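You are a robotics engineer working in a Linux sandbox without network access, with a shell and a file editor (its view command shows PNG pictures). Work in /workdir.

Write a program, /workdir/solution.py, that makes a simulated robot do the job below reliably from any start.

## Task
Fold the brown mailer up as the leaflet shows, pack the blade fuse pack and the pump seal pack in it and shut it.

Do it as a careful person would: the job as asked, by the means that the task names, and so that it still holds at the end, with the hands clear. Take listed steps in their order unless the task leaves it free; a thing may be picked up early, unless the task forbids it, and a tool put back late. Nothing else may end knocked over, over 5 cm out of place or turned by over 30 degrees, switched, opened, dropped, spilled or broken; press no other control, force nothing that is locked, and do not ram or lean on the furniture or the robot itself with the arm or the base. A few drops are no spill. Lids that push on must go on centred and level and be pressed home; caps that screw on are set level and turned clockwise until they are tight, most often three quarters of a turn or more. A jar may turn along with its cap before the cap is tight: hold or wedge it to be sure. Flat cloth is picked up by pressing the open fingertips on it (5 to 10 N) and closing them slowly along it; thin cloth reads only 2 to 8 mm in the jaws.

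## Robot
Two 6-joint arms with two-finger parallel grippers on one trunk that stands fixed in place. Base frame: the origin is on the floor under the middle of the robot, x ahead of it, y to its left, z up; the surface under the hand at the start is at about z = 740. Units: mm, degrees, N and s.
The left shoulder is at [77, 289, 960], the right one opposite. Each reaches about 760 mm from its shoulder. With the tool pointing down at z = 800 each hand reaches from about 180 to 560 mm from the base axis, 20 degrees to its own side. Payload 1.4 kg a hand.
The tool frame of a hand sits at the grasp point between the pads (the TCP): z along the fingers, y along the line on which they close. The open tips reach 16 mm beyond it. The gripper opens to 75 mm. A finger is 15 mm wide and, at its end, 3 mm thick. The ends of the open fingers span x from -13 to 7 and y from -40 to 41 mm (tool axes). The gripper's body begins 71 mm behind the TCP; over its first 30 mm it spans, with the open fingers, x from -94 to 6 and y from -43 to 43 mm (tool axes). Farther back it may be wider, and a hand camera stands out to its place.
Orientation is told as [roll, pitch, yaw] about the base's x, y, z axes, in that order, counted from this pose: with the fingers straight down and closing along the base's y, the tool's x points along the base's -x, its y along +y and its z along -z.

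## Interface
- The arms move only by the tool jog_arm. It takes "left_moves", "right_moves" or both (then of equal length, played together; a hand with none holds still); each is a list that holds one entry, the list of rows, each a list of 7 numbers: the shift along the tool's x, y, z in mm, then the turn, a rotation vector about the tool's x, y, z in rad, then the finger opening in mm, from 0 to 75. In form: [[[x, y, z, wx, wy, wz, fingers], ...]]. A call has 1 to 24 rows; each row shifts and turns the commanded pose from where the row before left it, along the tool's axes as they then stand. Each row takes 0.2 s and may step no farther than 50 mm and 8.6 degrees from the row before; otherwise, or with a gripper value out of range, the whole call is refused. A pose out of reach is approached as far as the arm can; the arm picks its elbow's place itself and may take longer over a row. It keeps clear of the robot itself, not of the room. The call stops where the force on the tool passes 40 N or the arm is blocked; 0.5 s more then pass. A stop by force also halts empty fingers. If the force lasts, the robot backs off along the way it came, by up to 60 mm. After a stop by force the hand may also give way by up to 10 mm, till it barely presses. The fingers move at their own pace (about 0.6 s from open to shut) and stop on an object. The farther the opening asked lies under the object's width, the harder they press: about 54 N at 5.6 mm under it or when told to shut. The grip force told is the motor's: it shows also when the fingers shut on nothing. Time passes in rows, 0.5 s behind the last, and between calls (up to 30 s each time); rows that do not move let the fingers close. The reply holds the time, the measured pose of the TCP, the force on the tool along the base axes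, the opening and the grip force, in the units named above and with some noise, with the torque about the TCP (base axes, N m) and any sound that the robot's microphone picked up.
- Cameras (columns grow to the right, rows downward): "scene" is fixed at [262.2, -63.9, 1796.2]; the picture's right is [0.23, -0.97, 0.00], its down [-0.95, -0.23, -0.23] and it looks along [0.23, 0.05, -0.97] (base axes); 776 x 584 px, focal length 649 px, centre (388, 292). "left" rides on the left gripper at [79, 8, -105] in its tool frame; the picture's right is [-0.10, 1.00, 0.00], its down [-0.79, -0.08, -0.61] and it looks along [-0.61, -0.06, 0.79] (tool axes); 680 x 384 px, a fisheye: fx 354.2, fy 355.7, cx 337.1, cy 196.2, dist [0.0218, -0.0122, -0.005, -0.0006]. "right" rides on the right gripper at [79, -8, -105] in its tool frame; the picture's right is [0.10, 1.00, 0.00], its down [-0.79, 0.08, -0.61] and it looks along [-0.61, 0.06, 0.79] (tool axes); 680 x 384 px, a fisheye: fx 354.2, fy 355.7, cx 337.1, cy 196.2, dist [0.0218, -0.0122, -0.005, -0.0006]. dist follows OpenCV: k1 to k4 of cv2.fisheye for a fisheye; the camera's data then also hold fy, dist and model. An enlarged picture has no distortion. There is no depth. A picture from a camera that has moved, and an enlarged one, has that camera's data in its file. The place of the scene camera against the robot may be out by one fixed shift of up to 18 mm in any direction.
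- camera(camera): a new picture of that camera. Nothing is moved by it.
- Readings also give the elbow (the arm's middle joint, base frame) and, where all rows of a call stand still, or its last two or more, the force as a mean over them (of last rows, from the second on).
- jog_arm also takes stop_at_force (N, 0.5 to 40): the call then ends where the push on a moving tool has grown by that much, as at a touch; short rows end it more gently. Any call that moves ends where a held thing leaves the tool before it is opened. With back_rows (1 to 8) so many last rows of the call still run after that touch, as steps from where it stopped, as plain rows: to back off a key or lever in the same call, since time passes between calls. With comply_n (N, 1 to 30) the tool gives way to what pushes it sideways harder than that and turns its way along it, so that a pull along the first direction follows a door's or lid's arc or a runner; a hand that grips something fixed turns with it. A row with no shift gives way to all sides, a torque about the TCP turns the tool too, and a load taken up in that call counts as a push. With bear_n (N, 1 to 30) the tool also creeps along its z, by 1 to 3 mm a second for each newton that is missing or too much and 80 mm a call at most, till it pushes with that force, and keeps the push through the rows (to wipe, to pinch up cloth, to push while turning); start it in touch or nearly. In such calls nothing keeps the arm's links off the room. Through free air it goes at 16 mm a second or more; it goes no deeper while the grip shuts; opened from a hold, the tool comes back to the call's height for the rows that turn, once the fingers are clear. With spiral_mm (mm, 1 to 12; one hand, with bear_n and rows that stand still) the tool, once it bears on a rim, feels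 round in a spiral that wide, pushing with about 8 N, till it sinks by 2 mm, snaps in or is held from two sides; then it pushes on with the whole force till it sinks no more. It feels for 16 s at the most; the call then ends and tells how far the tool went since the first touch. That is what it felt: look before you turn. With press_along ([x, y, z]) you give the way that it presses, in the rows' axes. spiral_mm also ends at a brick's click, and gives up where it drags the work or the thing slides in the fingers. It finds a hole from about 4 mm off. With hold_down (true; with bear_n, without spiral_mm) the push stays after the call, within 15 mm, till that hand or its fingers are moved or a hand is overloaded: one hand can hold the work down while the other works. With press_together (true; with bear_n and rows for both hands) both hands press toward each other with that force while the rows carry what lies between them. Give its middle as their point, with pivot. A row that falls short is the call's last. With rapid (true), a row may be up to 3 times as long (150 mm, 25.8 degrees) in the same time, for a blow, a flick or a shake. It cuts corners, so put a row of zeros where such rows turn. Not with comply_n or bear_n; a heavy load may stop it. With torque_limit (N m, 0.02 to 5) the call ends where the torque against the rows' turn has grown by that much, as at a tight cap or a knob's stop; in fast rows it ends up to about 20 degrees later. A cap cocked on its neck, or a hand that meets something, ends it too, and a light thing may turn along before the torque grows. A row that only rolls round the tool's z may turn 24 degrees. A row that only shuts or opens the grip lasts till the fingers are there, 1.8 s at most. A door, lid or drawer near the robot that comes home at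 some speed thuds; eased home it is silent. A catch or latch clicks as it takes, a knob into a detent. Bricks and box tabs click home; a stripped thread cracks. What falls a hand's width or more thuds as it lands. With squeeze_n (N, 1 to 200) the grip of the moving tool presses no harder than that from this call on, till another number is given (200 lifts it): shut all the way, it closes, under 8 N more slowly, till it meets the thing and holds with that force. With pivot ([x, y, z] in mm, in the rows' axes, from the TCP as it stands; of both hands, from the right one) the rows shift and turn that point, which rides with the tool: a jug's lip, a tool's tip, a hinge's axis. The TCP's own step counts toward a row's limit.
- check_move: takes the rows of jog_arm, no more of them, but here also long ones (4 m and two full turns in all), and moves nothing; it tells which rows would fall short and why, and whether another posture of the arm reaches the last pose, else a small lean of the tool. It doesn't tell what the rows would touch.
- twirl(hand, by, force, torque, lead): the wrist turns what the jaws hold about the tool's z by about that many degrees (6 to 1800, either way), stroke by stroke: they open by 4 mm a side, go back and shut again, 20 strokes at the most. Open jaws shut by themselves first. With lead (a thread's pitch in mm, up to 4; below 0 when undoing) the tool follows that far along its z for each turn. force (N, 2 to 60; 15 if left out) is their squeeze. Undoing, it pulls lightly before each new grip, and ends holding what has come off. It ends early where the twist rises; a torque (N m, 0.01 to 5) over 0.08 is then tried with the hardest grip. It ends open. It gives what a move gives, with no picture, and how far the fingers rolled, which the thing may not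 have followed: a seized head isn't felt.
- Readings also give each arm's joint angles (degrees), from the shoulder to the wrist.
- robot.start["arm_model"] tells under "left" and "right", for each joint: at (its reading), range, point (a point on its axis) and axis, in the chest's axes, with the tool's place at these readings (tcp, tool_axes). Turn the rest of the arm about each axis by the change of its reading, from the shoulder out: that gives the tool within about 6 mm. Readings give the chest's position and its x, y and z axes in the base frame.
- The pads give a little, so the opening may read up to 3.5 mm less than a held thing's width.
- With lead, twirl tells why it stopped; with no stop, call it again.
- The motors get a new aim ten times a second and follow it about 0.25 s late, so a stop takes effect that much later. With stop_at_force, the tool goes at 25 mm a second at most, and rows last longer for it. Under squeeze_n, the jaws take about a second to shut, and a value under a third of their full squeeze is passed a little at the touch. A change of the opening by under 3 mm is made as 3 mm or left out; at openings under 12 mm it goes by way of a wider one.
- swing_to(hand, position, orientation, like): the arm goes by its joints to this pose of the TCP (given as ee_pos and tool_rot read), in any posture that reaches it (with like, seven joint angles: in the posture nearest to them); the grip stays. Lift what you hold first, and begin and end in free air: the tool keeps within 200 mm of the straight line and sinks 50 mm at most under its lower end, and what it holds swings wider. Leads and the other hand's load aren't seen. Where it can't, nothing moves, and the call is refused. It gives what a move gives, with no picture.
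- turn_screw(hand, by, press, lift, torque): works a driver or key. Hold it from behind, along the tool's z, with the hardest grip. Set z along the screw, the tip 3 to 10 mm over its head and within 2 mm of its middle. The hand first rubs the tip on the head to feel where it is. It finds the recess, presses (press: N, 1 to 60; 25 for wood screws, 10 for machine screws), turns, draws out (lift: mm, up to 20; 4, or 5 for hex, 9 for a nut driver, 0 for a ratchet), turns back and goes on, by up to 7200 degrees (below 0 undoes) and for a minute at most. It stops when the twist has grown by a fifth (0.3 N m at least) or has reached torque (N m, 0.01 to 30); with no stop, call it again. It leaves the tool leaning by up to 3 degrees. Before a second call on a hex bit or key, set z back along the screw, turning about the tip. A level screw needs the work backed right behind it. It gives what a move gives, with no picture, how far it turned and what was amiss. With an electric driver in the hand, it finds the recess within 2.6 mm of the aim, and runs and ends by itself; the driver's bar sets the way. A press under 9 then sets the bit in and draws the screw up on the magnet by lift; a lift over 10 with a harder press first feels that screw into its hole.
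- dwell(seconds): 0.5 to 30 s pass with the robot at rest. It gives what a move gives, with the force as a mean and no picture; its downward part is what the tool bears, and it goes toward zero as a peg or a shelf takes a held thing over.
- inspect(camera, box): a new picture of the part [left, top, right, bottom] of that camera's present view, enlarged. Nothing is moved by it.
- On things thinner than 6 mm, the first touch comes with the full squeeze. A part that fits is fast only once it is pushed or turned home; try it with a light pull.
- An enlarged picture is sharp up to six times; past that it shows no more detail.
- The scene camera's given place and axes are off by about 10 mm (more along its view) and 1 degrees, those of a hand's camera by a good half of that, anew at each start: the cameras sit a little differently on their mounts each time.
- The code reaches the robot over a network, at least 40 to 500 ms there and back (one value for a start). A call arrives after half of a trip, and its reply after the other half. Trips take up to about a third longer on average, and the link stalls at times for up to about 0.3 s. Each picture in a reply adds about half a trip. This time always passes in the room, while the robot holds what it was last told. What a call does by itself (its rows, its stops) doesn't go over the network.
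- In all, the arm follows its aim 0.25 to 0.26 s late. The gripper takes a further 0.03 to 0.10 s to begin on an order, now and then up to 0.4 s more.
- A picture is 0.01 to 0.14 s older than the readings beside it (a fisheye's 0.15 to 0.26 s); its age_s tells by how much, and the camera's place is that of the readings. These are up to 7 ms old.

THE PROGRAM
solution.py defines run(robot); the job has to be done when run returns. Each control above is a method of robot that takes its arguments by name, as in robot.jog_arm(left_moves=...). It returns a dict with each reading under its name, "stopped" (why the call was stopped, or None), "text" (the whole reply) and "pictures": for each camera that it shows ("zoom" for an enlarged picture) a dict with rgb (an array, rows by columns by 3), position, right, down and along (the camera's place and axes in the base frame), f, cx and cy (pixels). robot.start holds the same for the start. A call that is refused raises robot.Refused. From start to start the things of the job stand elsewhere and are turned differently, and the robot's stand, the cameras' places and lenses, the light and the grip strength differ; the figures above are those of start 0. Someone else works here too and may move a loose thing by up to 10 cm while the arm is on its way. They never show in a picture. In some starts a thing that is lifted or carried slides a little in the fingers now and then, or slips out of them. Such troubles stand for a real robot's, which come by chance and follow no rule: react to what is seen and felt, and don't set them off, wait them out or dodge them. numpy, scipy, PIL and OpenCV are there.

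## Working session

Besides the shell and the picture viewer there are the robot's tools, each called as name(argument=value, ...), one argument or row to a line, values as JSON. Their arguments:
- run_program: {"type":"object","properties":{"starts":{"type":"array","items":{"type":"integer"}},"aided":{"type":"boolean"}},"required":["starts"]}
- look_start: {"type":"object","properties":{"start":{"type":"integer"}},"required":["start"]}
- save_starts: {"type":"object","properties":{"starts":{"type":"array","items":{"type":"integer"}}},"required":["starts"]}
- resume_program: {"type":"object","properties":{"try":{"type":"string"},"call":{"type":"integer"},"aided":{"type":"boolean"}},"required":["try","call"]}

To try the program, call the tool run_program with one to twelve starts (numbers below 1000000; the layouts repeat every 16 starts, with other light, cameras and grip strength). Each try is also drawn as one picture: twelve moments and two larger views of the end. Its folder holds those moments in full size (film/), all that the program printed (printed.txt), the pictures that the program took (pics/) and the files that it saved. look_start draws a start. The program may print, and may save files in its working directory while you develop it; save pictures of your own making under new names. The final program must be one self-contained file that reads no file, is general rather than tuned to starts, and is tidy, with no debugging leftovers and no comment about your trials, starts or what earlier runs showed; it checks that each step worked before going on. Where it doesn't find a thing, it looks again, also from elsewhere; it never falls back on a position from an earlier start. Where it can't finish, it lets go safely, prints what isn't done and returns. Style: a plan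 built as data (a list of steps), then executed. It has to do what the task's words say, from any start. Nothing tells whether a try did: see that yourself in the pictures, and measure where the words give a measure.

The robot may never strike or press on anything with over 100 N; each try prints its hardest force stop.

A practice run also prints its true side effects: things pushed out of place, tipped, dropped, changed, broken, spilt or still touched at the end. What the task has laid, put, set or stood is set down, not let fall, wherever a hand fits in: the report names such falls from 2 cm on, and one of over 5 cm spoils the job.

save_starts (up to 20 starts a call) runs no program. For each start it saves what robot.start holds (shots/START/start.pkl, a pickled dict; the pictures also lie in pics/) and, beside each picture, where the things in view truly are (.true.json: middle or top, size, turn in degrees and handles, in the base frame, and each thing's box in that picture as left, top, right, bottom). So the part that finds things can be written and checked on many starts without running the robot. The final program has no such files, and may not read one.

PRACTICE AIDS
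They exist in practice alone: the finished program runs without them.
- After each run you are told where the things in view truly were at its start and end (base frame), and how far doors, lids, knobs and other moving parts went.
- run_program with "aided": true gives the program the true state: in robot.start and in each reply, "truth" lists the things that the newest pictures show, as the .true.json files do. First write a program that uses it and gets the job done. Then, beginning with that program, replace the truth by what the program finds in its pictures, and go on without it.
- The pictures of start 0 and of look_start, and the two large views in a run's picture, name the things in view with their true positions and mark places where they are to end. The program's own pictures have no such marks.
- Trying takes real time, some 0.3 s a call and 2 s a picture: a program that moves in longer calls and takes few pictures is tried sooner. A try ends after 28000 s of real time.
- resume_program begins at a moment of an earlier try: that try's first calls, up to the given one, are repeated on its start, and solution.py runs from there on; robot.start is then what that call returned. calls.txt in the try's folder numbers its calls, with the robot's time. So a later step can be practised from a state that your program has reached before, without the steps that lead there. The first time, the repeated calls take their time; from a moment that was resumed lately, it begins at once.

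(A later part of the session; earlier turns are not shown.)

```bash
cd /workdir; cat dev/p1_geom.py dev/p2_arm.py dev/p3_mailer.py
```

```text
"""Fold a flat mailer into a box, pack two small packs in it and shut it, with two soft arms.

Work is planned in the mailer's frame: u along the box to the right, v toward the lid, w up, from the
middle of its floor. Moves are written for the right hand and mirrored for the left one.
"""
import re

import cv2
import numpy as np
from scipy.optimize import least_squares
from scipy.spatial.transform import Rotation

TABLE = 740.0
UP = np.array([0.0, 0.0, 1.0])
SIDE = {'left': -1, 'right': 1}
OTHER = {'left': 'right', 'right': 'left'}


class Failed(Exception):
    """A step did not work."""


# ---------------------------------------------------------------- geometry

def vec(*parts):
    return np.array(parts, float)


def unit(v):
    return np.asarray(v, float) / np.linalg.norm(v)


def rot(v):
    return Rotation.from_rotvec(v).as_matrix()


def rotvec(R):
    return Rotation.from_matrix(R).as_rotvec()


def rotz(degrees):
    return rot(UP * np.radians(degrees))


def cos(degrees):
    return np.cos(np.radians(degrees))


def sin(degrees):
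    return np.sin(np.radians(degrees))


def attitude(side, roll, out=0.0, forward=0.0, over=0.0):
    """Tool axes in the mailer's frame. The tool points down; at roll 0 it closes along u with its camera
    toward the robot, at roll 90 along v with its camera outward. It then leans outward and toward the robot,
    and last is turned over toward the robot about u."""
    down = np.array([[0.0, -1, 0], [-1, 0, 0], [0, 0, -1]])
    R = rot(np.radians([over, 0, 0])) @ rot(np.radians([forward, out, 0])) @ rotz(roll) @ down
    return np.diag([side, 1, 1]) @ R @ np.diag([1, side, 1])


# ---------------------------------------------------------------- the arms

LIMITS = np.array([[-148, 173], [-88, 118], [2, 175], [-88, 88], [2, 178], [-118, 118]], float)
UPPER_ARM, FOREARM, WRIST_LINK, ELBOW_BEND = 264.0, 252.2, 74.0, np.radians(13.75)
WRIST = vec(-44, 0, -166)
STIFFNESS = np.radians([80, 80, 80, 10, 10, 10])    # N m per degree
FRICTION = vec(0.33, 1.25, 0.85, 0.9, 0.65, 0.6)    # degrees by which a moving joint trails its command
DROOP = vec(0, -0.08, -0.2, 0.05, 0, 0)
SAG = vec(0, 0.06, 0.1, 0.25, 0.3, 0)               # degrees per N m that the readings do not show
SLACK = vec(0.2, 0.04, 0, 0.02, 0.08, 0.07)
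ROW_TIME = 0.2
CHEST = 170, 875                                    # the robot's chest fills what is behind this x and under this z
HULL = np.array([(0, 0, 16)] + [(x, y, z) for x, half, z in ((6, 60, -50), (-94, 45, -60), (100, 22, -98), (100, 22, -125),
                                                             (-44, 35, -170)) for y in (-half, half)], float)


def forward_kinematics(side, q):
    """TCP, tool axes, and each joint's axis and a point on it."""
    q1, q2, q3, q4, q5, q6 = np.radians(q)
    out = vec(np.cos(q1), side * np.sin(q1), 0)
    across = vec(-out[1], out[0], 0)

    def way(a):
        return out * np.sin(a) + UP * np.cos(a)

    foot = vec(60, -300 * side, 960)
    shoulder = foot + 20 * out
    elbow = shoulder + UPPER_ARM * way(q2)
    knuckle = elbow + FOREARM * way(q2 + q3 - ELBOW_BEND)
    link, normal = way(q2 + q3 + q4), way(q2 + q3 + q4 - np.pi / 2)
    wrist = knuckle + WRIST_LINK * link
    z = link * np.sin(q5) + side * across * np.cos(q5)
    x = -normal * np.cos(q6) - side * np.cross(z, normal) * np.sin(q6)
    R = np.c_[x, np.cross(z, x), z]
    axes = np.array([side * UP, across, across, across, -side * normal, side * z])
    return wrist - R @ WRIST, R, axes, np.array([foot, shoulder, elbow, knuckle, wrist, wrist])


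def inverse_kinematics(side, p, R):
    """Joint angles, and their least margin to a limit in degrees (below zero: out of reach)."""
    v = p + R @ WRIST - vec(60, -300 * side, 960)
    out = unit([v[0], v[1], 0])
    z = R[:, 2]
    a = np.arctan2(z @ out, z[2]) % (2 * np.pi)
    link, normal = out * np.sin(a) + UP * np.cos(a), UP * np.sin(a) - out * np.cos(a)
    q5 = np.arctan2(z @ link, side * z @ np.cross(UP, out))
    q6 = np.arctan2(-side * R[:, 0] @ np.cross(z, normal), -R[:, 0] @ normal)
    w = v - 20 * out - WRIST_LINK * link
    reach = np.hypot(w @ out, w[2])
    bend = np.arccos(np.clip((reach ** 2 - UPPER_ARM ** 2 - FOREARM ** 2) / (2 * UPPER_ARM * FOREARM), -1, 1))
    q2 = np.arctan2(w @ out, w[2]) % (2 * np.pi)
    q2 -= np.arctan2(FOREARM * np.sin(bend), UPPER_ARM + FOREARM * np.cos(bend))
    q3 = bend + ELBOW_BEND
    q = np.degrees([side * np.arctan2(v[1], v[0]), q2, q3, a - q2 - q3, q5, q6])
    return q, min((q - LIMITS[:, 0]).min(), (LIMITS[:, 1] - q).min(), (505 - reach) / 2)


def levers(side, q, point):
    """Joint torques in N m for each newton along the base's axes at a point of the tool."""
    p, R, axes, origins = forward_kinematics(side, q)
    return np.cross(axes, (p + R @ point - origins) / 1000)


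def weight_torques(side, q):
    p, R, axes, at = forward_kinematics(side, q)
    masses = ((1.2, (at[1] + at[2]) / 2, 2), (1.0, (at[2] + at[3]) / 2, 3), (0.45, at[3], 3), (0.4, at[4], 4),
              (0.75, p + R @ vec(-44, 0, -90), 6))
    torques = np.zeros(6)
    for mass, centre, joints in masses:
        torques[:joints] -= 9.81 * mass * np.cross(axes, (centre - at) / 1000)[:joints, 2]
    return torques


class Aim:
    """Where a fingertip is to be in the base frame, and the force it is to exert there.
    finger: -1 or 1 for the tip on that side of the tool's y, 0 for the middle between the tips."""

    def __init__(self, tip, R, gap, finger=0, push=(0, 0, 0), pace=150.0):
        self.tip, self.R, self.gap, self.finger, self.pace = np.array(tip, float), R, gap, finger, pace
        self.push = np.array(push, float)

    @property
    def point(self):
        return vec(1, self.finger * self.gap / 2, 16)

    @property
    def tcp(self):
        return self.tip - self.R @ self.point

    def margin(self, side):
        """How freely the arm takes this pose: below zero it meets a joint's limit or the robot's chest."""
        hull = self.tcp + HULL @ self.R.T
        clear = np.maximum(hull[:, 0] - CHEST[0], hull[:, 2] - CHEST[1]).min()
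        q, slack = inverse_kinematics(side, self.tcp, self.R)
        return min(slack, q[4] - 12, clear / 3)

    def by_finger(self, finger):
        shift = self.R[:, 1] * (finger - self.finger) * self.gap / 2
        return Aim(self.tip + shift, self.R, self.gap, finger, self.push, self.pace)

    def rows_to(self, goal):
        start = self.by_finger(goal.finger)
        step = goal.pace * ROW_TIME
        turn = np.linalg.norm(rotvec(start.R.T @ goal.R))
        load = np.linalg.norm((goal.push - start.push) * vec(1, 1, 0.3))
        return int(np.ceil(max(1, np.linalg.norm(goal.tip - start.tip) / step, turn / min(0.13, step / 70), load / 1.2,
                               abs(goal.gap - start.gap) / 20 * abs(goal.finger))))

    def toward(self, goal, rows):
        start = self.by_finger(goal.finger)
        turn = rotvec(start.R.T @ goal.R)
        for t in np.arange(1, rows + 1) / rows:
            yield Aim(start.tip + t * (goal.tip - start.tip), start.R @ rot(t * turn),
                      start.gap + t * (goal.gap - start.gap), goal.finger,
                      start.push + t * (goal.push - start.push), goal.pace)


class Hand:
    """One arm, with what is known of the difference between its readings and its true pose."""

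    def __init__(self, name, reply):
        self.name, self.side = name, SIDE[name]
        self.offset, self.sag, self.slack, self.heading = np.zeros(6), SAG, SLACK, np.zeros(6)
        self.read(reply)
        self.opening = float(min(75, self.width))
        self.command = self.reading
        self.aim = self.here()
        place, axes = camera_pose(reply['pictures'][name])
        p, R = self.reading
        self.lens = self.mount = R.T @ (place - p), rot(rotvec(R.T @ axes))

    def read(self, reply):
        R = Rotation.from_euler('xyz', reply[self.name + '_tool_rot'], degrees=True).as_matrix()
        self.reading = np.array(reply[self.name + '_ee_pos'], float), R @ np.diag([-1.0, 1, -1])
        self.q = inverse_kinematics(self.side, *self.reading)[0]
        self.width = reply[self.name + '_finger_gap']

    def flex(self, q, heading):
        return self.offset + self.sag * weight_torques(self.side, q) - self.slack * heading

    def pose(self):
        return forward_kinematics(self.side, self.q + self.flex(self.q, self.heading))[:2]

    def here(self, finger=0):
        p, R = self.pose()
        return Aim(p + R @ vec(1, 0, 16), R, self.opening).by_finger(finger)

    def camera(self):
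        p, R = self.pose()
        return p + R @ self.lens[0], R @ self.lens[1]

    def felt(self):
        """The force that the fingertip exerts, from how far the joints give way."""
        lag = inverse_kinematics(self.side, *self.command)[0] - self.q - DROOP - FRICTION * self.heading
        J = levers(self.side, self.q, self.aim.point) / (STIFFNESS * FRICTION)[:, None]
        return np.linalg.lstsq(J, lag / FRICTION, rcond=None)[0]

    def commands(self, aims):
        """For each aim the pose to command: ahead of it by the joints' friction and by their give under its push."""
        before = inverse_kinematics(self.side, self.aim.tcp, self.aim.R)[0]
        load = levers(self.side, before, self.aim.point) @ self.aim.push
        heading, opening = self.heading, self.opening
        for k, aim in enumerate(aims):
            q = inverse_kinematics(self.side, aim.tcp, aim.R)[0]
            torque = levers(self.side, q, aim.point) @ aim.push
            travel = q - (before if k else self.q + self.flex(self.q, heading))
            heading = np.where(np.abs(torque - load) > 0.03, np.sign(torque - load), heading)
            heading = np.where(np.abs(travel) > (0.015 if k else 0.12), np.sign(travel), heading)
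            before, load = q, torque
            q = q - self.flex(q, heading) + DROOP + FRICTION * heading + torque / STIFFNESS
            final = aims[-1].gap
            if abs(aim.gap - opening) >= 3 and (aim.gap == final or abs(aim.gap - final) >= 3):
                opening = float(aim.gap)
            yield forward_kinematics(self.side, q)[:2], aim, heading, opening


def jog_rows(start, goal, opening, count):
    (p0, R0), (p1, R1) = start, goal
    shift, turn = R0.T @ (p1 - p0) / count, rotvec(R0.T @ R1) / count
    return [[*map(float, rot(-k * turn) @ shift), *map(float, turn), opening] for k in range(count)]


def jog_count(start, goal):
    (p0, R0), (p1, R1) = start, goal
    return int(np.ceil(max(np.linalg.norm(p1 - p0) / 48, np.linalg.norm(rotvec(R0.T @ R1)) / 0.145, 1)))


class Rig:
    """Both arms and the cameras."""

    def __init__(self, robot):
        self.robot = robot
        self.hands = {name: Hand(name, robot.start) for name in SIDE}
        self.heard = ''

    def take(self, reply):
        for hand in self.hands.values():
            hand.read(reply)
        self.heard += reply['text']
        return reply

    def move(self, paths, carrying=False, **options):
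        """Lead each hand through its list of aims, both in step. False if the robot stopped on the way."""
        aims = {name: [self.hands[name].aim] for name in paths}
        for k in range(max(map(len, paths.values()))):
            goals = {name: path[min(k, len(path) - 1)] for name, path in paths.items()}
            rows = max(aims[name][-1].rows_to(goal) for name, goal in goals.items())
            for name, goal in goals.items():
                aims[name] += aims[name][-1].toward(goal, rows)
        steps = list(zip(*[self.hands[name].commands(aims[name][1:]) for name in paths]))
        hands = [self.hands[name] for name in paths]
        while steps:
            rows, sent = {hand.name: [] for hand in hands}, []
            while steps:
                count = max(jog_count(hand.command, step[0]) for hand, step in zip(hands, steps[0]))
                if len(sent) + count > 24:
                    break
                sent += [steps[0]] * count
                for hand, step in zip(hands, steps.pop(0)):
                    rows[hand.name] += jog_rows(hand.command, step[0], step[3], count)
                    hand.command, hand.aim, hand.heading, hand.opening = step
            reply = self.take(self.robot.jog_arm(**{name + '_moves': [r] for name, r in rows.items()}, **options))
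            slipped = re.search(r'row (\d+).*held thing left', reply['text'])
            if slipped and not carrying:
                steps = sent[int(slipped.group(1)) - 1:] + steps
                for hand in hands:
                    hand.command = hand.reading
            elif reply['stopped'] or 'out of reach' in reply['text']:
                for hand in hands:
                    if reply['stopped'] or f'{hand.name} hand out of reach' in reply['text']:
                        self.restart(hand, reply)
                return False
        return True

    def restart(self, hand, reply):
        """Go on from where the hand is, after a move that did not run as commanded."""
        hand.command = hand.reading
        if not reply['stopped']:
            try:
                self.take(self.robot.swing_to(hand=hand.name, position=reply[hand.name + '_ee_pos'],
                                              orientation=reply[hand.name + '_tool_rot'],
                                              like=reply[hand.name + '_joint angles']))
            except self.robot.Refused:
                pass
        hand.aim = hand.here()

    def wait(self, seconds):
        self.take(self.robot.dwell(seconds=seconds))

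    def picture(self, camera):
        return self.robot.camera(camera=camera)['pictures'][camera]



# ---------------------------------------------------------------- the mailer

CARD = 2.7


def mirrored(outline):
    return [(-u, v) for u, v in outline[::-1]]


def symmetric(half):
    return half + mirrored(half)


def lay_out_panels():
    """name: (parent, a point on the crease, the crease's axis, the outline when flat)."""
    ear = [(95, 59.6), (143.5, 59.6), (147.6, 63.8), (147.6, 101.3), (122.8, 115.5), (95, 117.4)]
    panels = {
        'floor': (None, None, None, symmetric([(98.3, -56.5), (98.3, 56.5)])),
        'front': ('floor', (0, -56.5), (-1, 0), symmetric(
            [(0, -108.7), (5.7, -110.2), (9.5, -114.2), (11.5, -119.5), (95.8, -119.5), (95.8, -56.5)])[:-1]),
        'back': ('floor', (0, 56.5), (1, 0), symmetric([(95.8, 56.5), (95.8, 120)])),
        'lid': ('back', (0, 119.6), (1, 0), symmetric([(87.8, 119.6), (87.8, 229.2)])),
        'tuck': ('lid', (0, 229.2), (1, 0), symmetric(
            [(82.2, 229.2), (82.2, 263.6), (80.8, 270.5), (75.5, 278.4), (68.5, 282.9), (61.5, 284.4)])),
    }
    flaps = (
        ('front ear', 'front', 95, [(u, -v) for u, v in ear[::-1]]),
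        ('back ear', 'back', 95, ear),
        ('wing', 'lid', 86.8, [(86.8, 121.8), (96.2, 123), (104, 126.2), (113.2, 132.5), (123, 142.2), (132.4, 154.2),
                               (140.8, 168), (140.8, 202.8), (86.8, 222.4)]),
        ('outer', 'floor', 98.3, [(98.3, -56.7), (104.5, -58.2), (162.3, -58.2), (162.3, 58.2), (104.5, 58.2),
                                  (98.3, 56.7)]),
        ('top', 'outer', 161.3, [(161.3, -54), (168.1, -54), (168.1, 54), (161.3, 54)]),
        ('inner', 'top', 168.1, [(168.1, -53.8), (229.7, -50.8), (229.7, -41), (232.6, -38.4), (232.6, -20.8),
                                 (229.7, -18), (229.7, 18), (232.6, 20.8), (232.6, 38.4), (229.7, 41), (229.7, 50.8),
                                 (168.1, 53.8)]),
    )
    for name, side in SIDE.items():
        for flap, parent, crease, outline in flaps:
            panels[f'{name} {flap}'] = (parent if parent in panels else f'{name} {parent}', (crease * side, 0),
                                        (0, -side), outline if side > 0 else mirrored(outline))
    return panels


PANELS = lay_out_panels()


def panel_frames(angles):
    """For each panel the turn and shift that take it from the flat blank to where these crease angles put it."""
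    frames = {'floor': (np.eye(3), np.zeros(3))}
    for name, (parent, point, axis, _) in PANELS.items():
        if parent:
            R, t = frames[parent]
            fold, crease = rot(np.radians(angles.get(name, 0)) * vec(*axis, 0)), vec(*point, CARD / 2)
            frames[name] = R @ fold, t + R @ (crease - fold @ crease)
    return frames


# ---------------------------------------------------------------- cameras

def camera_pose(picture):
    return np.array(picture['position'], float), np.c_[picture['right'], picture['down'], picture['along']]


def project(picture, points):
    """Pixels of points given in the camera's frame."""
    x, y, z = np.moveaxis(points, -1, 0)
    if picture.get('model') == 'fisheye':
        radius = np.hypot(x, y) + 1e-9
        angle = np.arctan2(radius, z)
        scale = angle * np.polyval([*picture['dist'][::-1], 1], np.minimum(angle, 1.3) ** 2) / radius
    else:
        scale = 1 / np.maximum(z, 1e-3)
    return np.stack([picture['cx'] + picture['f'] * x * scale,
                     picture['cy'] + picture.get('fy', picture['f']) * y * scale], -1)
```

```bash
cd /workdir; cat dev/p4_vision.py dev/p5_base.py dev/dbg.py dev/xs.py dev/mk.sh dev/fake.py
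```

```text
# ---------------------------------------------------------------- seeing the flat blank

def flat_rim():
    """Points on the outline of the flat blank, and the outward direction at each."""
    outlines = [np.float32(panel[3]) for panel in PANELS.values()]
    points, normals = [], []
    for outline in outlines:
        for a, b in zip(outline, np.roll(outline, -1, 0)):
            length = np.linalg.norm(b - a)
            out, count = vec(b[1] - a[1], a[0] - b[0]) / length, int(np.ceil(length / 5))
            for t in (np.arange(count) + 0.5) / count if length > 4 else ():
                p = a + (b - a) * t
                if all(cv2.pointPolygonTest(other, tuple(map(float, p + out * d)), False) < 0
                       for other in outlines for d in (2, 5, 9)):
                    points.append([*p, CARD])
                    normals.append([*out, 0])
    return np.array(points), np.array(normals)


RIM, RIM_OUT = flat_rim()


def fit_flat(picture, place, axes):
    """Refine a camera's pose in the mailer's frame on the flat blank's outline; also the count of points that fit."""
    image = cv2.GaussianBlur(picture['rgb'].astype('f'), (0, 0), 0.7)
    brown, light = image[..., 0] - image[..., 2], image.mean(2)
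    for reach in (45, 30, 18, 10, 6, 4, 3):
        seen = project(picture, (RIM - place) @ axes)
        along = project(picture, (RIM + np.cross(UP, RIM_OUT) - place) @ axes) - seen
        out = np.c_[-along[:, 1], along[:, 0]] / np.linalg.norm(along, axis=1, keepdims=True)
        steps = np.arange(-reach - 5, reach + 5.1, 0.5)
        x, y = np.moveaxis((seen[:, None] + steps[:, None] * out[:, None]).astype('f'), -1, 0)
        colour, lit = cv2.remap(brown, x, y, 1, borderValue=np.nan), cv2.remap(light, x, y, 1) > 70
        drop = np.nan_to_num((colour[:, 8:-12] - colour[:, 12:-8]) * lit[:, 20:] * lit[:, :-20])
        steps = steps[10:-10]
        best = np.argmax(drop * (1 - 0.3 * np.abs(steps) / reach), 1)
        found = np.flatnonzero((drop[np.arange(len(best)), best] > 10) & (best > 0) & (best < len(steps) - 1))
        if len(found) < 30:
            return place, axes, 0
        a, b, c = (drop[found, best[found] + k] for k in (-1, 0, 1))
        shift = steps[best[found]] + 0.25 * np.clip((a - c) / (a - 2 * b + c - 1e-6), -1, 1)
        edge = seen[found] + out[found] * shift[:, None]

        def misfit(z):
            moved = project(picture, (RIM[found] - place - z[:3]) @ rot(z[3:] / 150) @ axes)
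            return np.r_[((moved - edge) * out[found]).sum(1), z * 0.01 * reach]

        fit = least_squares(misfit, np.zeros(6), loss='cauchy', f_scale=reach / 5)
        place, axes = place + fit.x[:3], rot(fit.x[3:] / 150) @ axes
    errors = np.abs(fit.fun[:-6])
    return place, axes, int((errors < 1).sum()) if np.median(errors) < 0.4 else 0


def finger_tips(images, count):
    """Pixels of the fingertips: the tops of what is dark in all of these pictures."""
    left, top, zoom = 170, 90, 4
    light = np.max([image.mean(2) for image in images], 0)[top:230, left:520].astype('f')
    light = cv2.resize(cv2.GaussianBlur(light, (0, 0), 0.6), None, fx=zoom, fy=zoom, interpolation=cv2.INTER_CUBIC)
    level = cv2.threshold(np.clip(light, 0, 255).astype(np.uint8), 0, 255, cv2.THRESH_OTSU)[0]
    _, labels, stats, _ = cv2.connectedComponentsWithStats((light < level).astype(np.uint8))
    tips = []
    for label in 1 + np.argsort(-stats[1:, 4])[:count]:
        y, x = np.nonzero(labels == label)
        end = (y >= y.min() + zoom) & (y <= y.min() + 3 * zoom)
        tips.append([(x[end].mean() + 0.5) / zoom - 0.5 + left, (y.min() + 0.5) / zoom - 0.5 + top])
    return np.array(sorted(tips))


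def calibrate(hands, views, tips, origin, yaw):
    """Fit each arm's joint errors and camera mount, and the blank's pose, to views of the blank.
    views: for each hand a list of (joint angles, heading, camera place and axes in the blank's frame)."""
    corners = np.array([[6.5, -39, 16], [6.5, 39, 16], [6.5, 0, 16]])
    spread = np.r_[1, 1.5, 1.5, 2.5, 2, 3, [8] * 3, [0.5] * 3, 0.08, 0.12, 0.3, 0.5, 0.08]
    usual = np.array([np.r_[np.zeros(6), hand.mount[0], np.zeros(3), SAG[1:5], SLACK[0]] for hand in hands])
    tip = vec(1, 0, 16)

    def adopt(z):
        for hand, x in zip(hands, z[3:].reshape(len(hands), -1)):
            hand.offset, hand.lens = x[:6], (x[6:9], rot(np.radians(x[9:12])) @ hand.mount[1])
            hand.sag, hand.slack = np.r_[0, x[12:16], 0], np.r_[x[16], SLACK[1:]]

    def misfit(z):
        adopt(z)
        M, errors = rotz(z[2]), []
        for hand in hands:
            for q, heading, place, axes in views[hand.name]:
                p, R = forward_kinematics(hand.side, q + hand.flex(q, heading))[:2]
                seen = M @ axes @ hand.lens[1].T
                errors += [p + R @ tip - vec(*z[:2], TABLE) - M @ place - seen @ (tip - hand.lens[0]),
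                           3 * np.degrees(rotvec(R @ seen.T))]
        for hand in hands:
            picture, pixels = tips[hand.name]
            errors.append(2 * (project(picture, (corners - hand.lens[0]) @ hand.lens[1]) - pixels).ravel())
        return np.concatenate(errors + [(0.5 * (z[3:].reshape(usual.shape) - usual) / spread).ravel()])

    fit = least_squares(misfit, np.r_[origin[:2], yaw, usual.ravel()], loss='soft_l1', f_scale=1.5)
    adopt(fit.x)
    for hand in hands:
        hand.aim = hand.here()
    error = np.sqrt(np.mean(fit.fun[:6 * sum(map(len, views.values()))] ** 2))
    return vec(*fit.x[:2], TABLE), fit.x[2], error


# ---------------------------------------------------------------- moves in the mailer's frame

class Way:
    """A hand's path in the mailer's frame, given as for the right hand. What a waypoint omits stays as it was."""

    def __init__(self, job, name):
        self.name, self.hand, self.aims = name, job.rig.hands[name], []
        self.origin, self.M = job.origin, rotz(job.yaw)
        self.flip = vec(self.hand.side, 1, 1)

    def local(self, aim):
        return self.flip * (self.M.T @ (aim.tip - self.origin))

    def tip(self, finger=None):
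        """Where the fingertip has really got to."""
        return self.local(self.hand.here(self.hand.aim.finger if finger is None else finger * self.hand.side))

    def force(self):
        return self.flip * (self.M.T @ self.hand.felt())

    def settle(self):
        """Take the place where the fingertip rests as its aim."""
        self.hand.aim.tip = self.hand.here(self.hand.aim.finger).tip
        return self

    def arc(self, hinge, out, radius, angles, force=0.0, thrust=0.0, pace=None, lean=None, up=UP):
        """Swing the fingertip about a crease, pushing along the swing with force and toward the crease with thrust."""
        for k, angle in enumerate(angles):
            radial, ahead = cos(angle) * out + sin(angle) * up, cos(angle) * up - sin(angle) * out
            self.to(hinge + radius * radial, lean and lean(angle), push=force * ahead - thrust * radial, pace=pace)
        return self

    def to(self, tip=None, lean=None, gap=None, finger=None, push=None, pace=None, by=(0, 0, 0)):
        last = self.aims[-1] if self.aims else self.hand.aim
        last = last.by_finger(last.finger if finger is None else finger * self.hand.side)
        tip = (self.local(last) if tip is None else np.array(tip, float)) + by
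        self.aims.append(Aim(self.origin + self.M @ (self.flip * tip),
                             last.R if lean is None else self.M @ attitude(self.hand.side, *lean),
                             last.gap if gap is None else gap, last.finger,
                             last.push if push is None else self.M @ (self.flip * push), pace or last.pace))
        return self


FAST, STEADY, SLOW, CREEP = 200, 60, 25, 10    # mm/s
NONE = (0, 0, 0)
TRACE = None
SURVEY = (    # fingertip, lean and opening for the views that calibrate an arm
    ((60, -20, 110), (0, 0, 0), 75), ((30, 10, 70), (-78, 11, 0), 75), ((130, 60, 70), (-25, 42, 8), 75),
    ((150, -10, 60), (78, 45, 0), 0), ((100, -60, 60), (62, 20, 26), 0), ((70, 60, 80), (0, 9, 38), 0),
    ((30, 20, 60), (125, 35, 5), 0), ((60, 40, 90), (22, 11, -11), 75))


class Bench:
    """The hands, what is known of the mailer, and the moves that many steps share."""

    def __init__(self, robot):
        self.rig = Rig(robot)
        self.origin, self.yaw, self.angles = None, None, {}

    def way(self, name):
        return Way(self, name)

    def run(self, *ways, **options):
        paths = {way.name: way.aims for way in ways}
        for way in ways:
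            way.aims = []
        return self.rig.move(paths, **options)

    def follow(self, way, limit=2.0):
        """Go waypoint by waypoint, adding to the push what it takes to keep the fingertip on its path."""
        extra, aims, way.aims = np.zeros(3), way.aims, []
        for aim in aims:
            aim.push = aim.push + extra
            if not self.rig.move({way.name: [aim]}):
                return False
            short = aim.tip - way.hand.here(aim.finger).tip
            extra += 0.09 * short
            extra *= limit / max(limit, np.linalg.norm(extra))
            TRACE and TRACE(self, way, extra)
            if short[2] < -16:
                return False
        return True

    def park(self, *names):
        paths = {}
        for name in names:
            hand = self.rig.hands[name]
            above = vec(*hand.aim.tip[:2], max(hand.aim.tip[2], TABLE + 150))
            paths[name] = [Aim(above, hand.aim.R, hand.aim.gap, hand.aim.finger, pace=FAST),
                           Aim((280, -430 * hand.side, TABLE + 185), rotz(-90 - 25 * hand.side) @ attitude(hand.side, 0),
                               hand.aim.gap, pace=FAST)]
        self.rig.move(paths)

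    def survey(self):
        """Look at the flat blank from many sides with each hand, and calibrate the arms on it."""
        views, tips = {}, {}
        M = rotz(self.yaw)
        for name, hand in self.rig.hands.items():
            self.park(OTHER[name])
            views[name], images = [], {0: [], 75: []}
            for tip, lean, gap in SURVEY:
                aim = Aim(self.origin + rotz(-90) @ (vec(hand.side, 1, 1) * tip), rotz(-90) @ attitude(hand.side, *lean),
                          gap, pace=FAST)
                shifts = [Aim(aim.tip + (dx, -hand.side * dy, 0), aim.R, gap, pace=FAST)
                          for dx, dy in ((0, 0), (30, 0), (-30, 0), (0, 50), (60, 0), (-50, 50), (60, 60), (100, 30))]
                aim = next((shifted for shifted in shifts if shifted.margin(hand.side) > 7), None)
                if aim is None:
                    continue
                self.rig.move({name: [aim] * 4})
                picture = self.rig.picture(name)
                place, axes = hand.camera()
                place, axes, count = fit_flat(picture, M.T @ (place - self.origin), M.T @ axes)
                images[gap].append(picture.pop('rgb'))
                if count > 80:
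                    views[name].append((hand.q, hand.heading, place, axes))
            tips[name] = picture, np.r_[finger_tips(images[75], 2), finger_tips(images[0], 1)]
        self.origin, self.yaw, error = calibrate(list(self.rig.hands.values()), views, tips, self.origin, self.yaw)
        print('survey', [len(v) for v in views.values()], round(error, 2))

    def press(self, way, spot, lean, force=22, gap=0, finger=0, height=50):
        """Set a fingertip down on the card and bear on it."""
        spot = vec(*spot, 0)
        way.to(spot + UP * height, lean, gap, finger, NONE, FAST).to(spot + UP * 10, pace=STEADY).to(spot, pace=SLOW)
        self.run(way)
        self.run(way.to(way.tip() - UP * 2, push=-UP * force))

    def hook(self, way, edge, out, lean, gap=60, finger=1, height=50):
        """Set an open finger on the table beside a flat edge and draw its pad against that edge."""
        way.to(edge + 6 * out + UP * height, lean, gap, finger, NONE, FAST).to(by=UP * (8 - height), pace=STEADY)
        self.run(way.to(by=UP * -9, pace=CREEP))
        table = way.tip()[2]
        for force in (3, 6):
            self.run(way.to(edge + UP * (table - 2), push=-force * out))
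        return way.settle().tip()

    def release(self, way, height=60):
        way.to(way.tip(), push=-UP * 2).to(by=UP * 8, push=NONE, pace=SLOW).to(by=UP * (height - 8), pace=FAST)
        self.run(way)

    def drag(self, origin, yaw):
        """Slide the flat blank to this pose under a fingertip of each hand."""
        force, ways = 8, [self.way(name) for name in SIDE]
        middle = rotz(-self.yaw) @ (vec(390, 0, TABLE) - self.origin)
        middle *= min(1, 45 / np.linalg.norm(middle))
        spots = {name: middle + rotz((yaw - self.yaw) / 2) @ vec(75 * side, 0, CARD) for name, side in SIDE.items()}
        for way in ways:
            way.to(way.flip * spots[way.name] + UP * 70, None, 0, 0, NONE, FAST)
            way.aims[-1].R = rotz(-90) @ attitude(way.hand.side, 80, 25, 12)
            way.to(by=UP * -62, pace=STEADY).to(by=UP * -11, pace=SLOW)
        self.run(*ways)
        self.run(*[way.to(way.tip() - UP * 2, push=-UP * force) for way in ways])
        spots = {way.name: way.flip * way.tip() - UP * 2 for way in ways}
        paths = {name: [] for name in SIDE}
        for t in np.linspace(0, 1, 9)[1:]:
            middle = self.origin + (origin - self.origin) * vec(min(1, 2 * t), t, 0)
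            for name, path in paths.items():
                last = path[-1] if path else self.rig.hands[name].aim
                tip = middle + rotz(self.yaw + t * (yaw - self.yaw)) @ spots[name]
                path.append(Aim(tip, last.R, 0, 0, force * (0.4 * unit(tip - last.tip) - UP), STEADY))
        self.rig.move(paths)
        for _ in range(3):
            aims = {}
            for name, hand in self.rig.hands.items():
                short = (paths[name][-1].tip - hand.here().tip) * vec(1, 1, 0)
                aims[name] = [Aim(hand.aim.tip + short, hand.aim.R, 0, 0, hand.aim.push, SLOW)]
            self.rig.move(aims)
        self.origin, self.yaw = origin, yaw
        ways = [self.way(name) for name in SIDE]
        for way in ways:
            way.to(way.tip() - UP * 2, push=-UP * force).to(push=NONE).to(by=UP * 10, pace=SLOW).to(by=UP * 70, pace=FAST)
        self.run(*ways)


# ======================= development only
import pickle, base64, sys
np.set_printoptions(precision=1, suppress=True, linewidth=200)
TN = {'front wall': 'front', 'back wall': 'back', 'tuck flap': 'tuck', 'lid': 'lid'}
for _n in SIDE:
    TN.update({f'{_n} front ear': f'{_n} front ear', f'{_n} back ear': f'{_n} back ear', f'{_n} outer wall': f'{_n} outer',
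               f'{_n} wall top': f'{_n} top', f'{_n} inner wall': f'{_n} inner', f'{_n} lid wing': f'{_n} wing'})
def short(n): return {'front': 'F', 'back': 'B', 'lid': 'lid', 'tuck': 'tk'}.get(n) or (('e' + n.split()[1][0].upper()) if 'ear' in n else n.split()[1][0]) + n[0].upper()
class Spy:
    def __init__(s, robot, n=0):
        s._r, s.n, s.start, s.Refused, s.T, s.ang, s.seen = robot, n, robot.start, robot.Refused, {}, {}, []
        s.upd(robot.start)
    def upd(s, r):
        s.time = r.get('time', getattr(s, 'time', 0))
        if r.get('truth') is not None:
            s.seen = []
            for t in r['truth']:
                s.T[t['name']] = t
                if 'now' in t and t['name'][13:] in TN: s.ang[TN[t['name'][13:]]] = t['now']; s.seen.append(TN[t['name'][13:]])
    def __getattr__(s, k):
        f = getattr(s._r, k)
        def g(**a):
            r = f(**a); s.n += 1; s.upd(r)
            if k != 'camera' and k != 'inspect':
                for l in r['text'].split('\n'):
                    if l and not l.startswith(('time', 'left_', 'right_', 'chest', 'left joints', 'right joints', 'stops so far')): print(f'  >>#{s.n}', l[:170])
            return r
        return g
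def gripper_cloud(gap):
    P = []; L = []
    for z in (16, 12, 8, 4, 0, -5, -10, -15, -21, -28, -35, -42, -50, -56):
        t = np.interp(-z, [-16, 0, 15, 28, 42, 56], [2, 5, 9, 16, 26, 26]); x0 = np.interp(-z, [-16, 25, 40, 50], [-5, -43, -62, -94])
        for x in np.linspace(x0, 6.5, int((6.5 - x0) / 7) + 2):
            for s in (-1, 1):
                for y in (0, t): P.append([x, s * (gap / 2 + y), z]); L.append('tip' if z > -1 else 'finger')
    def box(x0, x1, y0, y1, z0, z1, name):
        for x in np.linspace(x0, x1, int((x1 - x0) / 11) + 2):
            for y in np.linspace(y0, y1, int((y1 - y0) / 11) + 2):
                for z in np.linspace(z0, z1, int((z1 - z0) / 11) + 2):
                    if x in (x0, x1) or y in (y0, y1) or z in (z0, z1): P.append([x, y, z]); L.append(name)
    box(-94, 6, -43, 43, -85, -56, 'body'); box(77, 97, -12, 12, -125, -98, 'cam'); box(-15, 77, -5, 5, -127, -117, 'stalk')
    for z in np.linspace(-200, -85, 10):
        for a in np.arange(0, 360, 24): P.append([-44 + 31 * cos(a), 31 * sin(a), z]); L.append('wrist')
    return np.array(P), np.array(L)
_CL = {}
def cloud(aim):
    g = int(round(aim.gap / 3) * 3)
    if g not in _CL: _CL[g] = gripper_cloud(g)
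    return aim.tcp + _CL[g][0] @ aim.R.T, _CL[g][1]
def check_aims(rig, paths):
    from scipy.spatial import cKDTree
    worst = {}
    def note(k, v, txt):
        if k not in worst or v < worst[k][0]: worst[k] = (v, txt)
    def cmd(n, a):
        q = inverse_kinematics(SIDE[n], a.tcp, a.R)[0]; p, R = forward_kinematics(SIDE[n], q + levers(SIDE[n], q, a.point) @ a.push / STIFFNESS)[:2]
        return Aim(p + R @ vec(1, 0, 16), R, a.gap)
    for k in range(max(map(len, paths.values()))):
        A = {n: (paths[n][min(k, len(paths[n]) - 1)] if n in paths else rig.hands[n].aim) for n in SIDE}
        for tag, B in (('', A), ('cmd', {n: cmd(n, a) for n, a in A.items()})):
            C = {n: cloud(a) for n, a in B.items()}
            for n in paths:
                a = B[n]; q, m = inverse_kinematics(SIDE[n], a.tcp, a.R); P, L = C[n]
                if m < 3 or not 12 < q[4] < 165: note(n + ' ik', m, f'{tag} wp{k} q={q}')
                h = np.maximum(P[:, 0] - 163, P[:, 2] - 865); i = h.argmin()
                if h[i] < 6: note(n + ' chest', h[i], f'{tag} wp{k} {L[i]}')
                h = np.where(L == 'tip', 99, P[:, 2] - TABLE - (L != 'finger') * 4); i = h.argmin()
                if h[i] < 1 and not tag: note(n + ' table', h[i], f'wp{k} {L[i]}')
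            d, j = cKDTree(C['left'][0]).query(C['right'][0]); d = d - 22 * (np.isin(C['right'][1], ('cam', 'stalk')) | np.isin(C['left'][1][j], ('cam', 'stalk'))); i = d.argmin()
            if d[i] < 14: note('hands', d[i], f"{tag} wp{k} R {C['right'][1][i]} L {C['left'][1][j[i]]}")
    for k, (v, txt) in worst.items(): print(f'  !! {sys._getframe(3).f_code.co_name}:{sys._getframe(3).f_lineno} {k} {v:.0f} {txt}')
_move = Rig.move
def _checked(s, paths, **o):
    check_aims(s, paths); return _move(s, paths, **o)
Rig.move = _checked
def begin(robot, cls):
    if STATE is None:
        J = cls(Spy(robot)); return J
    d = pickle.loads(base64.b64decode(STATE)); J = cls.__new__(cls); J.__dict__.update(d['job'])
    J.rig = Rig.__new__(Rig); J.rig.heard = ''; J.rig.robot = Spy(robot, d['n']); J.rig.hands = {}
    S = J.rig.robot; S.T = {**d['T'], **S.T}; S.ang = {**d['ang'], **S.ang}
    for n, v in d['hands'].items():
        h = J.rig.hands[n] = Hand.__new__(Hand); h.__dict__.update(v); h.aim = Aim(**v['aim'])
    return J
def save(J, name):
    S = J.rig.robot
    d = dict(job={k: v for k, v in J.__dict__.items() if k != 'rig'}, n=S.n, T=S.T, ang=S.ang,
             hands={n: {**h.__dict__, 'aim': h.aim.__dict__} for n, h in J.rig.hands.items()})
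    pickle.dump(d, open(f'ck_{name}.pkl', 'wb')); print('CK', name, 'call', S.n, f't={S.time:.0f}')
def true_frame(J):
    m = J.rig.robot.T['brown mailer']; J.origin, J.yaw = vec(*m['centre'][:2], TABLE), m['yaw']
_LAST = {}
def st(J, tag, hands='', pic=''):
    S = J.rig.robot; seen = set(S.seen)
    for c in pic.split(): J.rig.picture(c); seen |= set(S.seen)
    m = S.T.get('brown mailer'); out = ''
    for n in hands.split():
        w = J.way(n); out += f' {n[0]}{w.tip()} e{w.tip() - w.local(w.hand.aim)} f{w.force()} g{w.hand.width:.0f}'
    a = ' '.join(f"{short(n)}={S.ang[n]:.0f}" for n in PANELS if n in seen and abs(S.ang[n] - _LAST.get(n, 0)) > 1.5); _LAST.update({n: S.ang[n] for n in seen if abs(S.ang[n] - _LAST.get(n, 0)) > 1.5})
    M = '' if not m else f"M {m['centre'][0]:.0f} {m['centre'][1]:.0f} {m['yaw']:.0f}" + (f" tilt{m['tilt']}" if m['tilt'] else '')
    print(f'#{S.n} {tag} | {a} | {M} |{out}')
def ang(J, n): return J.rig.robot.ang.get(n, 0)
_LOG = []
_picture = Rig.picture
def _logged(s, camera):
    p = _picture(s, camera); S = s.robot; J = _JOB[0] if _JOB else None
    if camera != 'scene' and J is not None and not globals().get('FAKE'):
        d = dict(cam=camera, n=S.n, png=cv2.imencode('.png', p['rgb'])[1], meta={k: v for k, v in p.items() if k != 'rgb'}, pose=s.hands[camera].camera(), origin=J.origin, yaw=J.yaw,
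                 ang=dict(S.ang), seen=list(S.seen), T=dict(S.T), off=getattr(J, 'off', None), hands={n: (h.pose(), h.width) for n, h in s.hands.items()}, belief=dict(J.angles))
        pickle.dump(d, open(f'view_{S.n:03d}_{camera}.pkl', 'wb'))
    return p
Rig.picture = _logged
_JOB = []
_begin = begin
def begin(robot, cls):
    _JOB.append(_begin(robot, cls)); return _JOB[0]

def trace(*names):
    global TRACE
    def f(J, w, extra): print('   ', w.tip().round(), 'e', (w.tip() - w.local(w.hand.aim)).round(), 'x', w.flip * (w.M.T @ extra), *[f'{ang(J, n):.0f}' for n in names], f'g{w.hand.width:.0f}')
    TRACE = f if names else None
EDGE={0:225,1:200,2:265,3:295,4:165,5:275,6:170,7:335,8:250,9:265,10:175,11:145,12:230,13:180,14:145,15:225}
ST=[(402,-40),(437,-188),(451,-157),(467,-24),(360,-90),(414,-7),(321,-76),(473,-67),(468,72),(486,45),(333,-35),(297,18),(423,-52),(287,-42),(311,-129),(413,-31)]
def setup(J):
    true_frame(J); k=np.argmin(np.linalg.norm(np.array(ST)-J.origin[:2],axis=1)); J.survey(); m=J.rig.robot.T['brown mailer']; off=J.origin-vec(*m['centre'][:2],TABLE)
    J.drag(vec(max(365,EDGE[k]+60),0,TABLE)+off*vec(1,0,0),-90); st(J,'dragged','','left')
    if not globals().get('FAKE'): true_frame(J); J.origin+=off
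    J.survey(); J.rig.picture('scene'); J.off=np.r_[J.origin[:2],J.yaw]-truth_pose(J); print(J.origin,J.yaw,J.off); save(J,'cal')
def truth_pose(J):
    T=J.rig.robot.T; m=T['brown mailer']; P=[((0,0),m['centre'][:2])]
    for n,p in (('front wall',(0,-56.5)),('back wall',(0,56.5)),('left outer wall',(-98.3,0)),('right outer wall',(98.3,0))):
        if TN[n] in J.rig.robot.seen: P.append((p,T['brown mailer '+n]['pivot'][:2]))
    f=least_squares(lambda z:np.r_[np.ravel([z[:2]+rotz(z[2])[:2,:2]@a-b for a,b in P]),z[2]-m['yaw']],np.r_[m['centre'][:2],m['yaw']]); return f.x
def sync(J,cams='scene'):
    if globals().get('FAKE'): return
    for c in cams.split(): J.rig.picture(c)
    z=truth_pose(J)+J.off; J.origin=vec(*z[:2],TABLE); J.yaw=z[2]; J.angles=dict(J.rig.robot.ang)
#!/bin/bash
# mk.sh experiment.py [checkpoint.pkl]
cd /workdir; cat dev/p[0-9]_*.py dev/dbg.py dev/xs.py > solution.py
if [ -n "$2" ]; then echo "STATE='$(base64 -w0 $2)'" >> solution.py; else echo "STATE=None" >> solution.py; fi
cat $1 >> solution.py; python3 -m py_compile solution.py
"""kinematic dry run of solution.py: python3 dev/fake.py [start]"""
import sys,pickle,json,numpy as np,os
sys.path.insert(0,'/workdir'); os.makedirs('/tmp/fake',exist_ok=True); os.chdir('/tmp/fake')
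import solution as S
from scipy.spatial.transform import Rotation as Rot
class Fake:
    class Refused(Exception): pass
    def __init__(s,n):
        s.start=pickle.load(open(f'/workdir/shots/{n}/start.pkl','rb')); s.start['truth']=json.load(open([f'/workdir/shots/{n}/pics/'+f for f in os.listdir(f'/workdir/shots/{n}/pics') if 'scene' in f and 'true' in f][0]))['things']
        s.P={h:[np.array(s.start[h+'_ee_pos']),Rot.from_euler('xyz',s.start[h+'_tool_rot'],degrees=True).as_matrix()@np.diag([-1.,1,-1]),75] for h in S.SIDE}; s.t=0
        if S.STATE:
            d=pickle.loads(S.base64.b64decode(S.STATE)); s.start['truth']=None
            for h in S.SIDE: s.P[h]=[*d['hands'][h]['command'],d['hands'][h]['opening']]
    def reply(s):
        r=dict(text='',stopped=None,time=s.t)
        for h,(p,R,g) in s.P.items():
            r[h+'_ee_pos']=p; r[h+'_tool_rot']=Rot.from_matrix(R@np.diag([-1.,1,-1])).as_euler('xyz',degrees=True); r[h+'_finger_gap']=g
        return r
    def jog_arm(s,**k):
        for h in S.SIDE:
            for r in k.get(h+'_moves',[[]])[0]:
                assert np.linalg.norm(r[:3])<50 and np.linalg.norm(r[3:6])<.15 and 0<=r[6]<=75
                p,R,_=s.P[h]; s.P[h]=[p+R@r[:3],R@S.rot(r[3:6]),r[6]]
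        s.t+=.7+.2*len((k.get('left_moves') or k.get('right_moves'))[0]); return s.reply()
    def dwell(s,seconds): s.t+=seconds; return s.reply()
    def camera(s,camera): return dict(pictures={camera:dict(s.start['pictures'][camera])})
S.FAKE=True
_here=S.Hand.here
def here(self,finger=0): return self.aim.by_finger(finger) if hasattr(self,"aim") else _here(self,finger)
S.Hand.here=here
S.Bench.survey_=S.Bench.survey
if not os.environ.get('SURVEY'): S.Bench.survey=lambda s:None
else: S.calibrate=lambda h,v,t,o,y:(o,y,0); S.fit_flat=lambda p,a,b:(a,b,100); S.finger_tips=lambda i,c:np.zeros((c,2))
S.run(Fake(int(sys.argv[1]) if sys.argv[1:] else 12))
```

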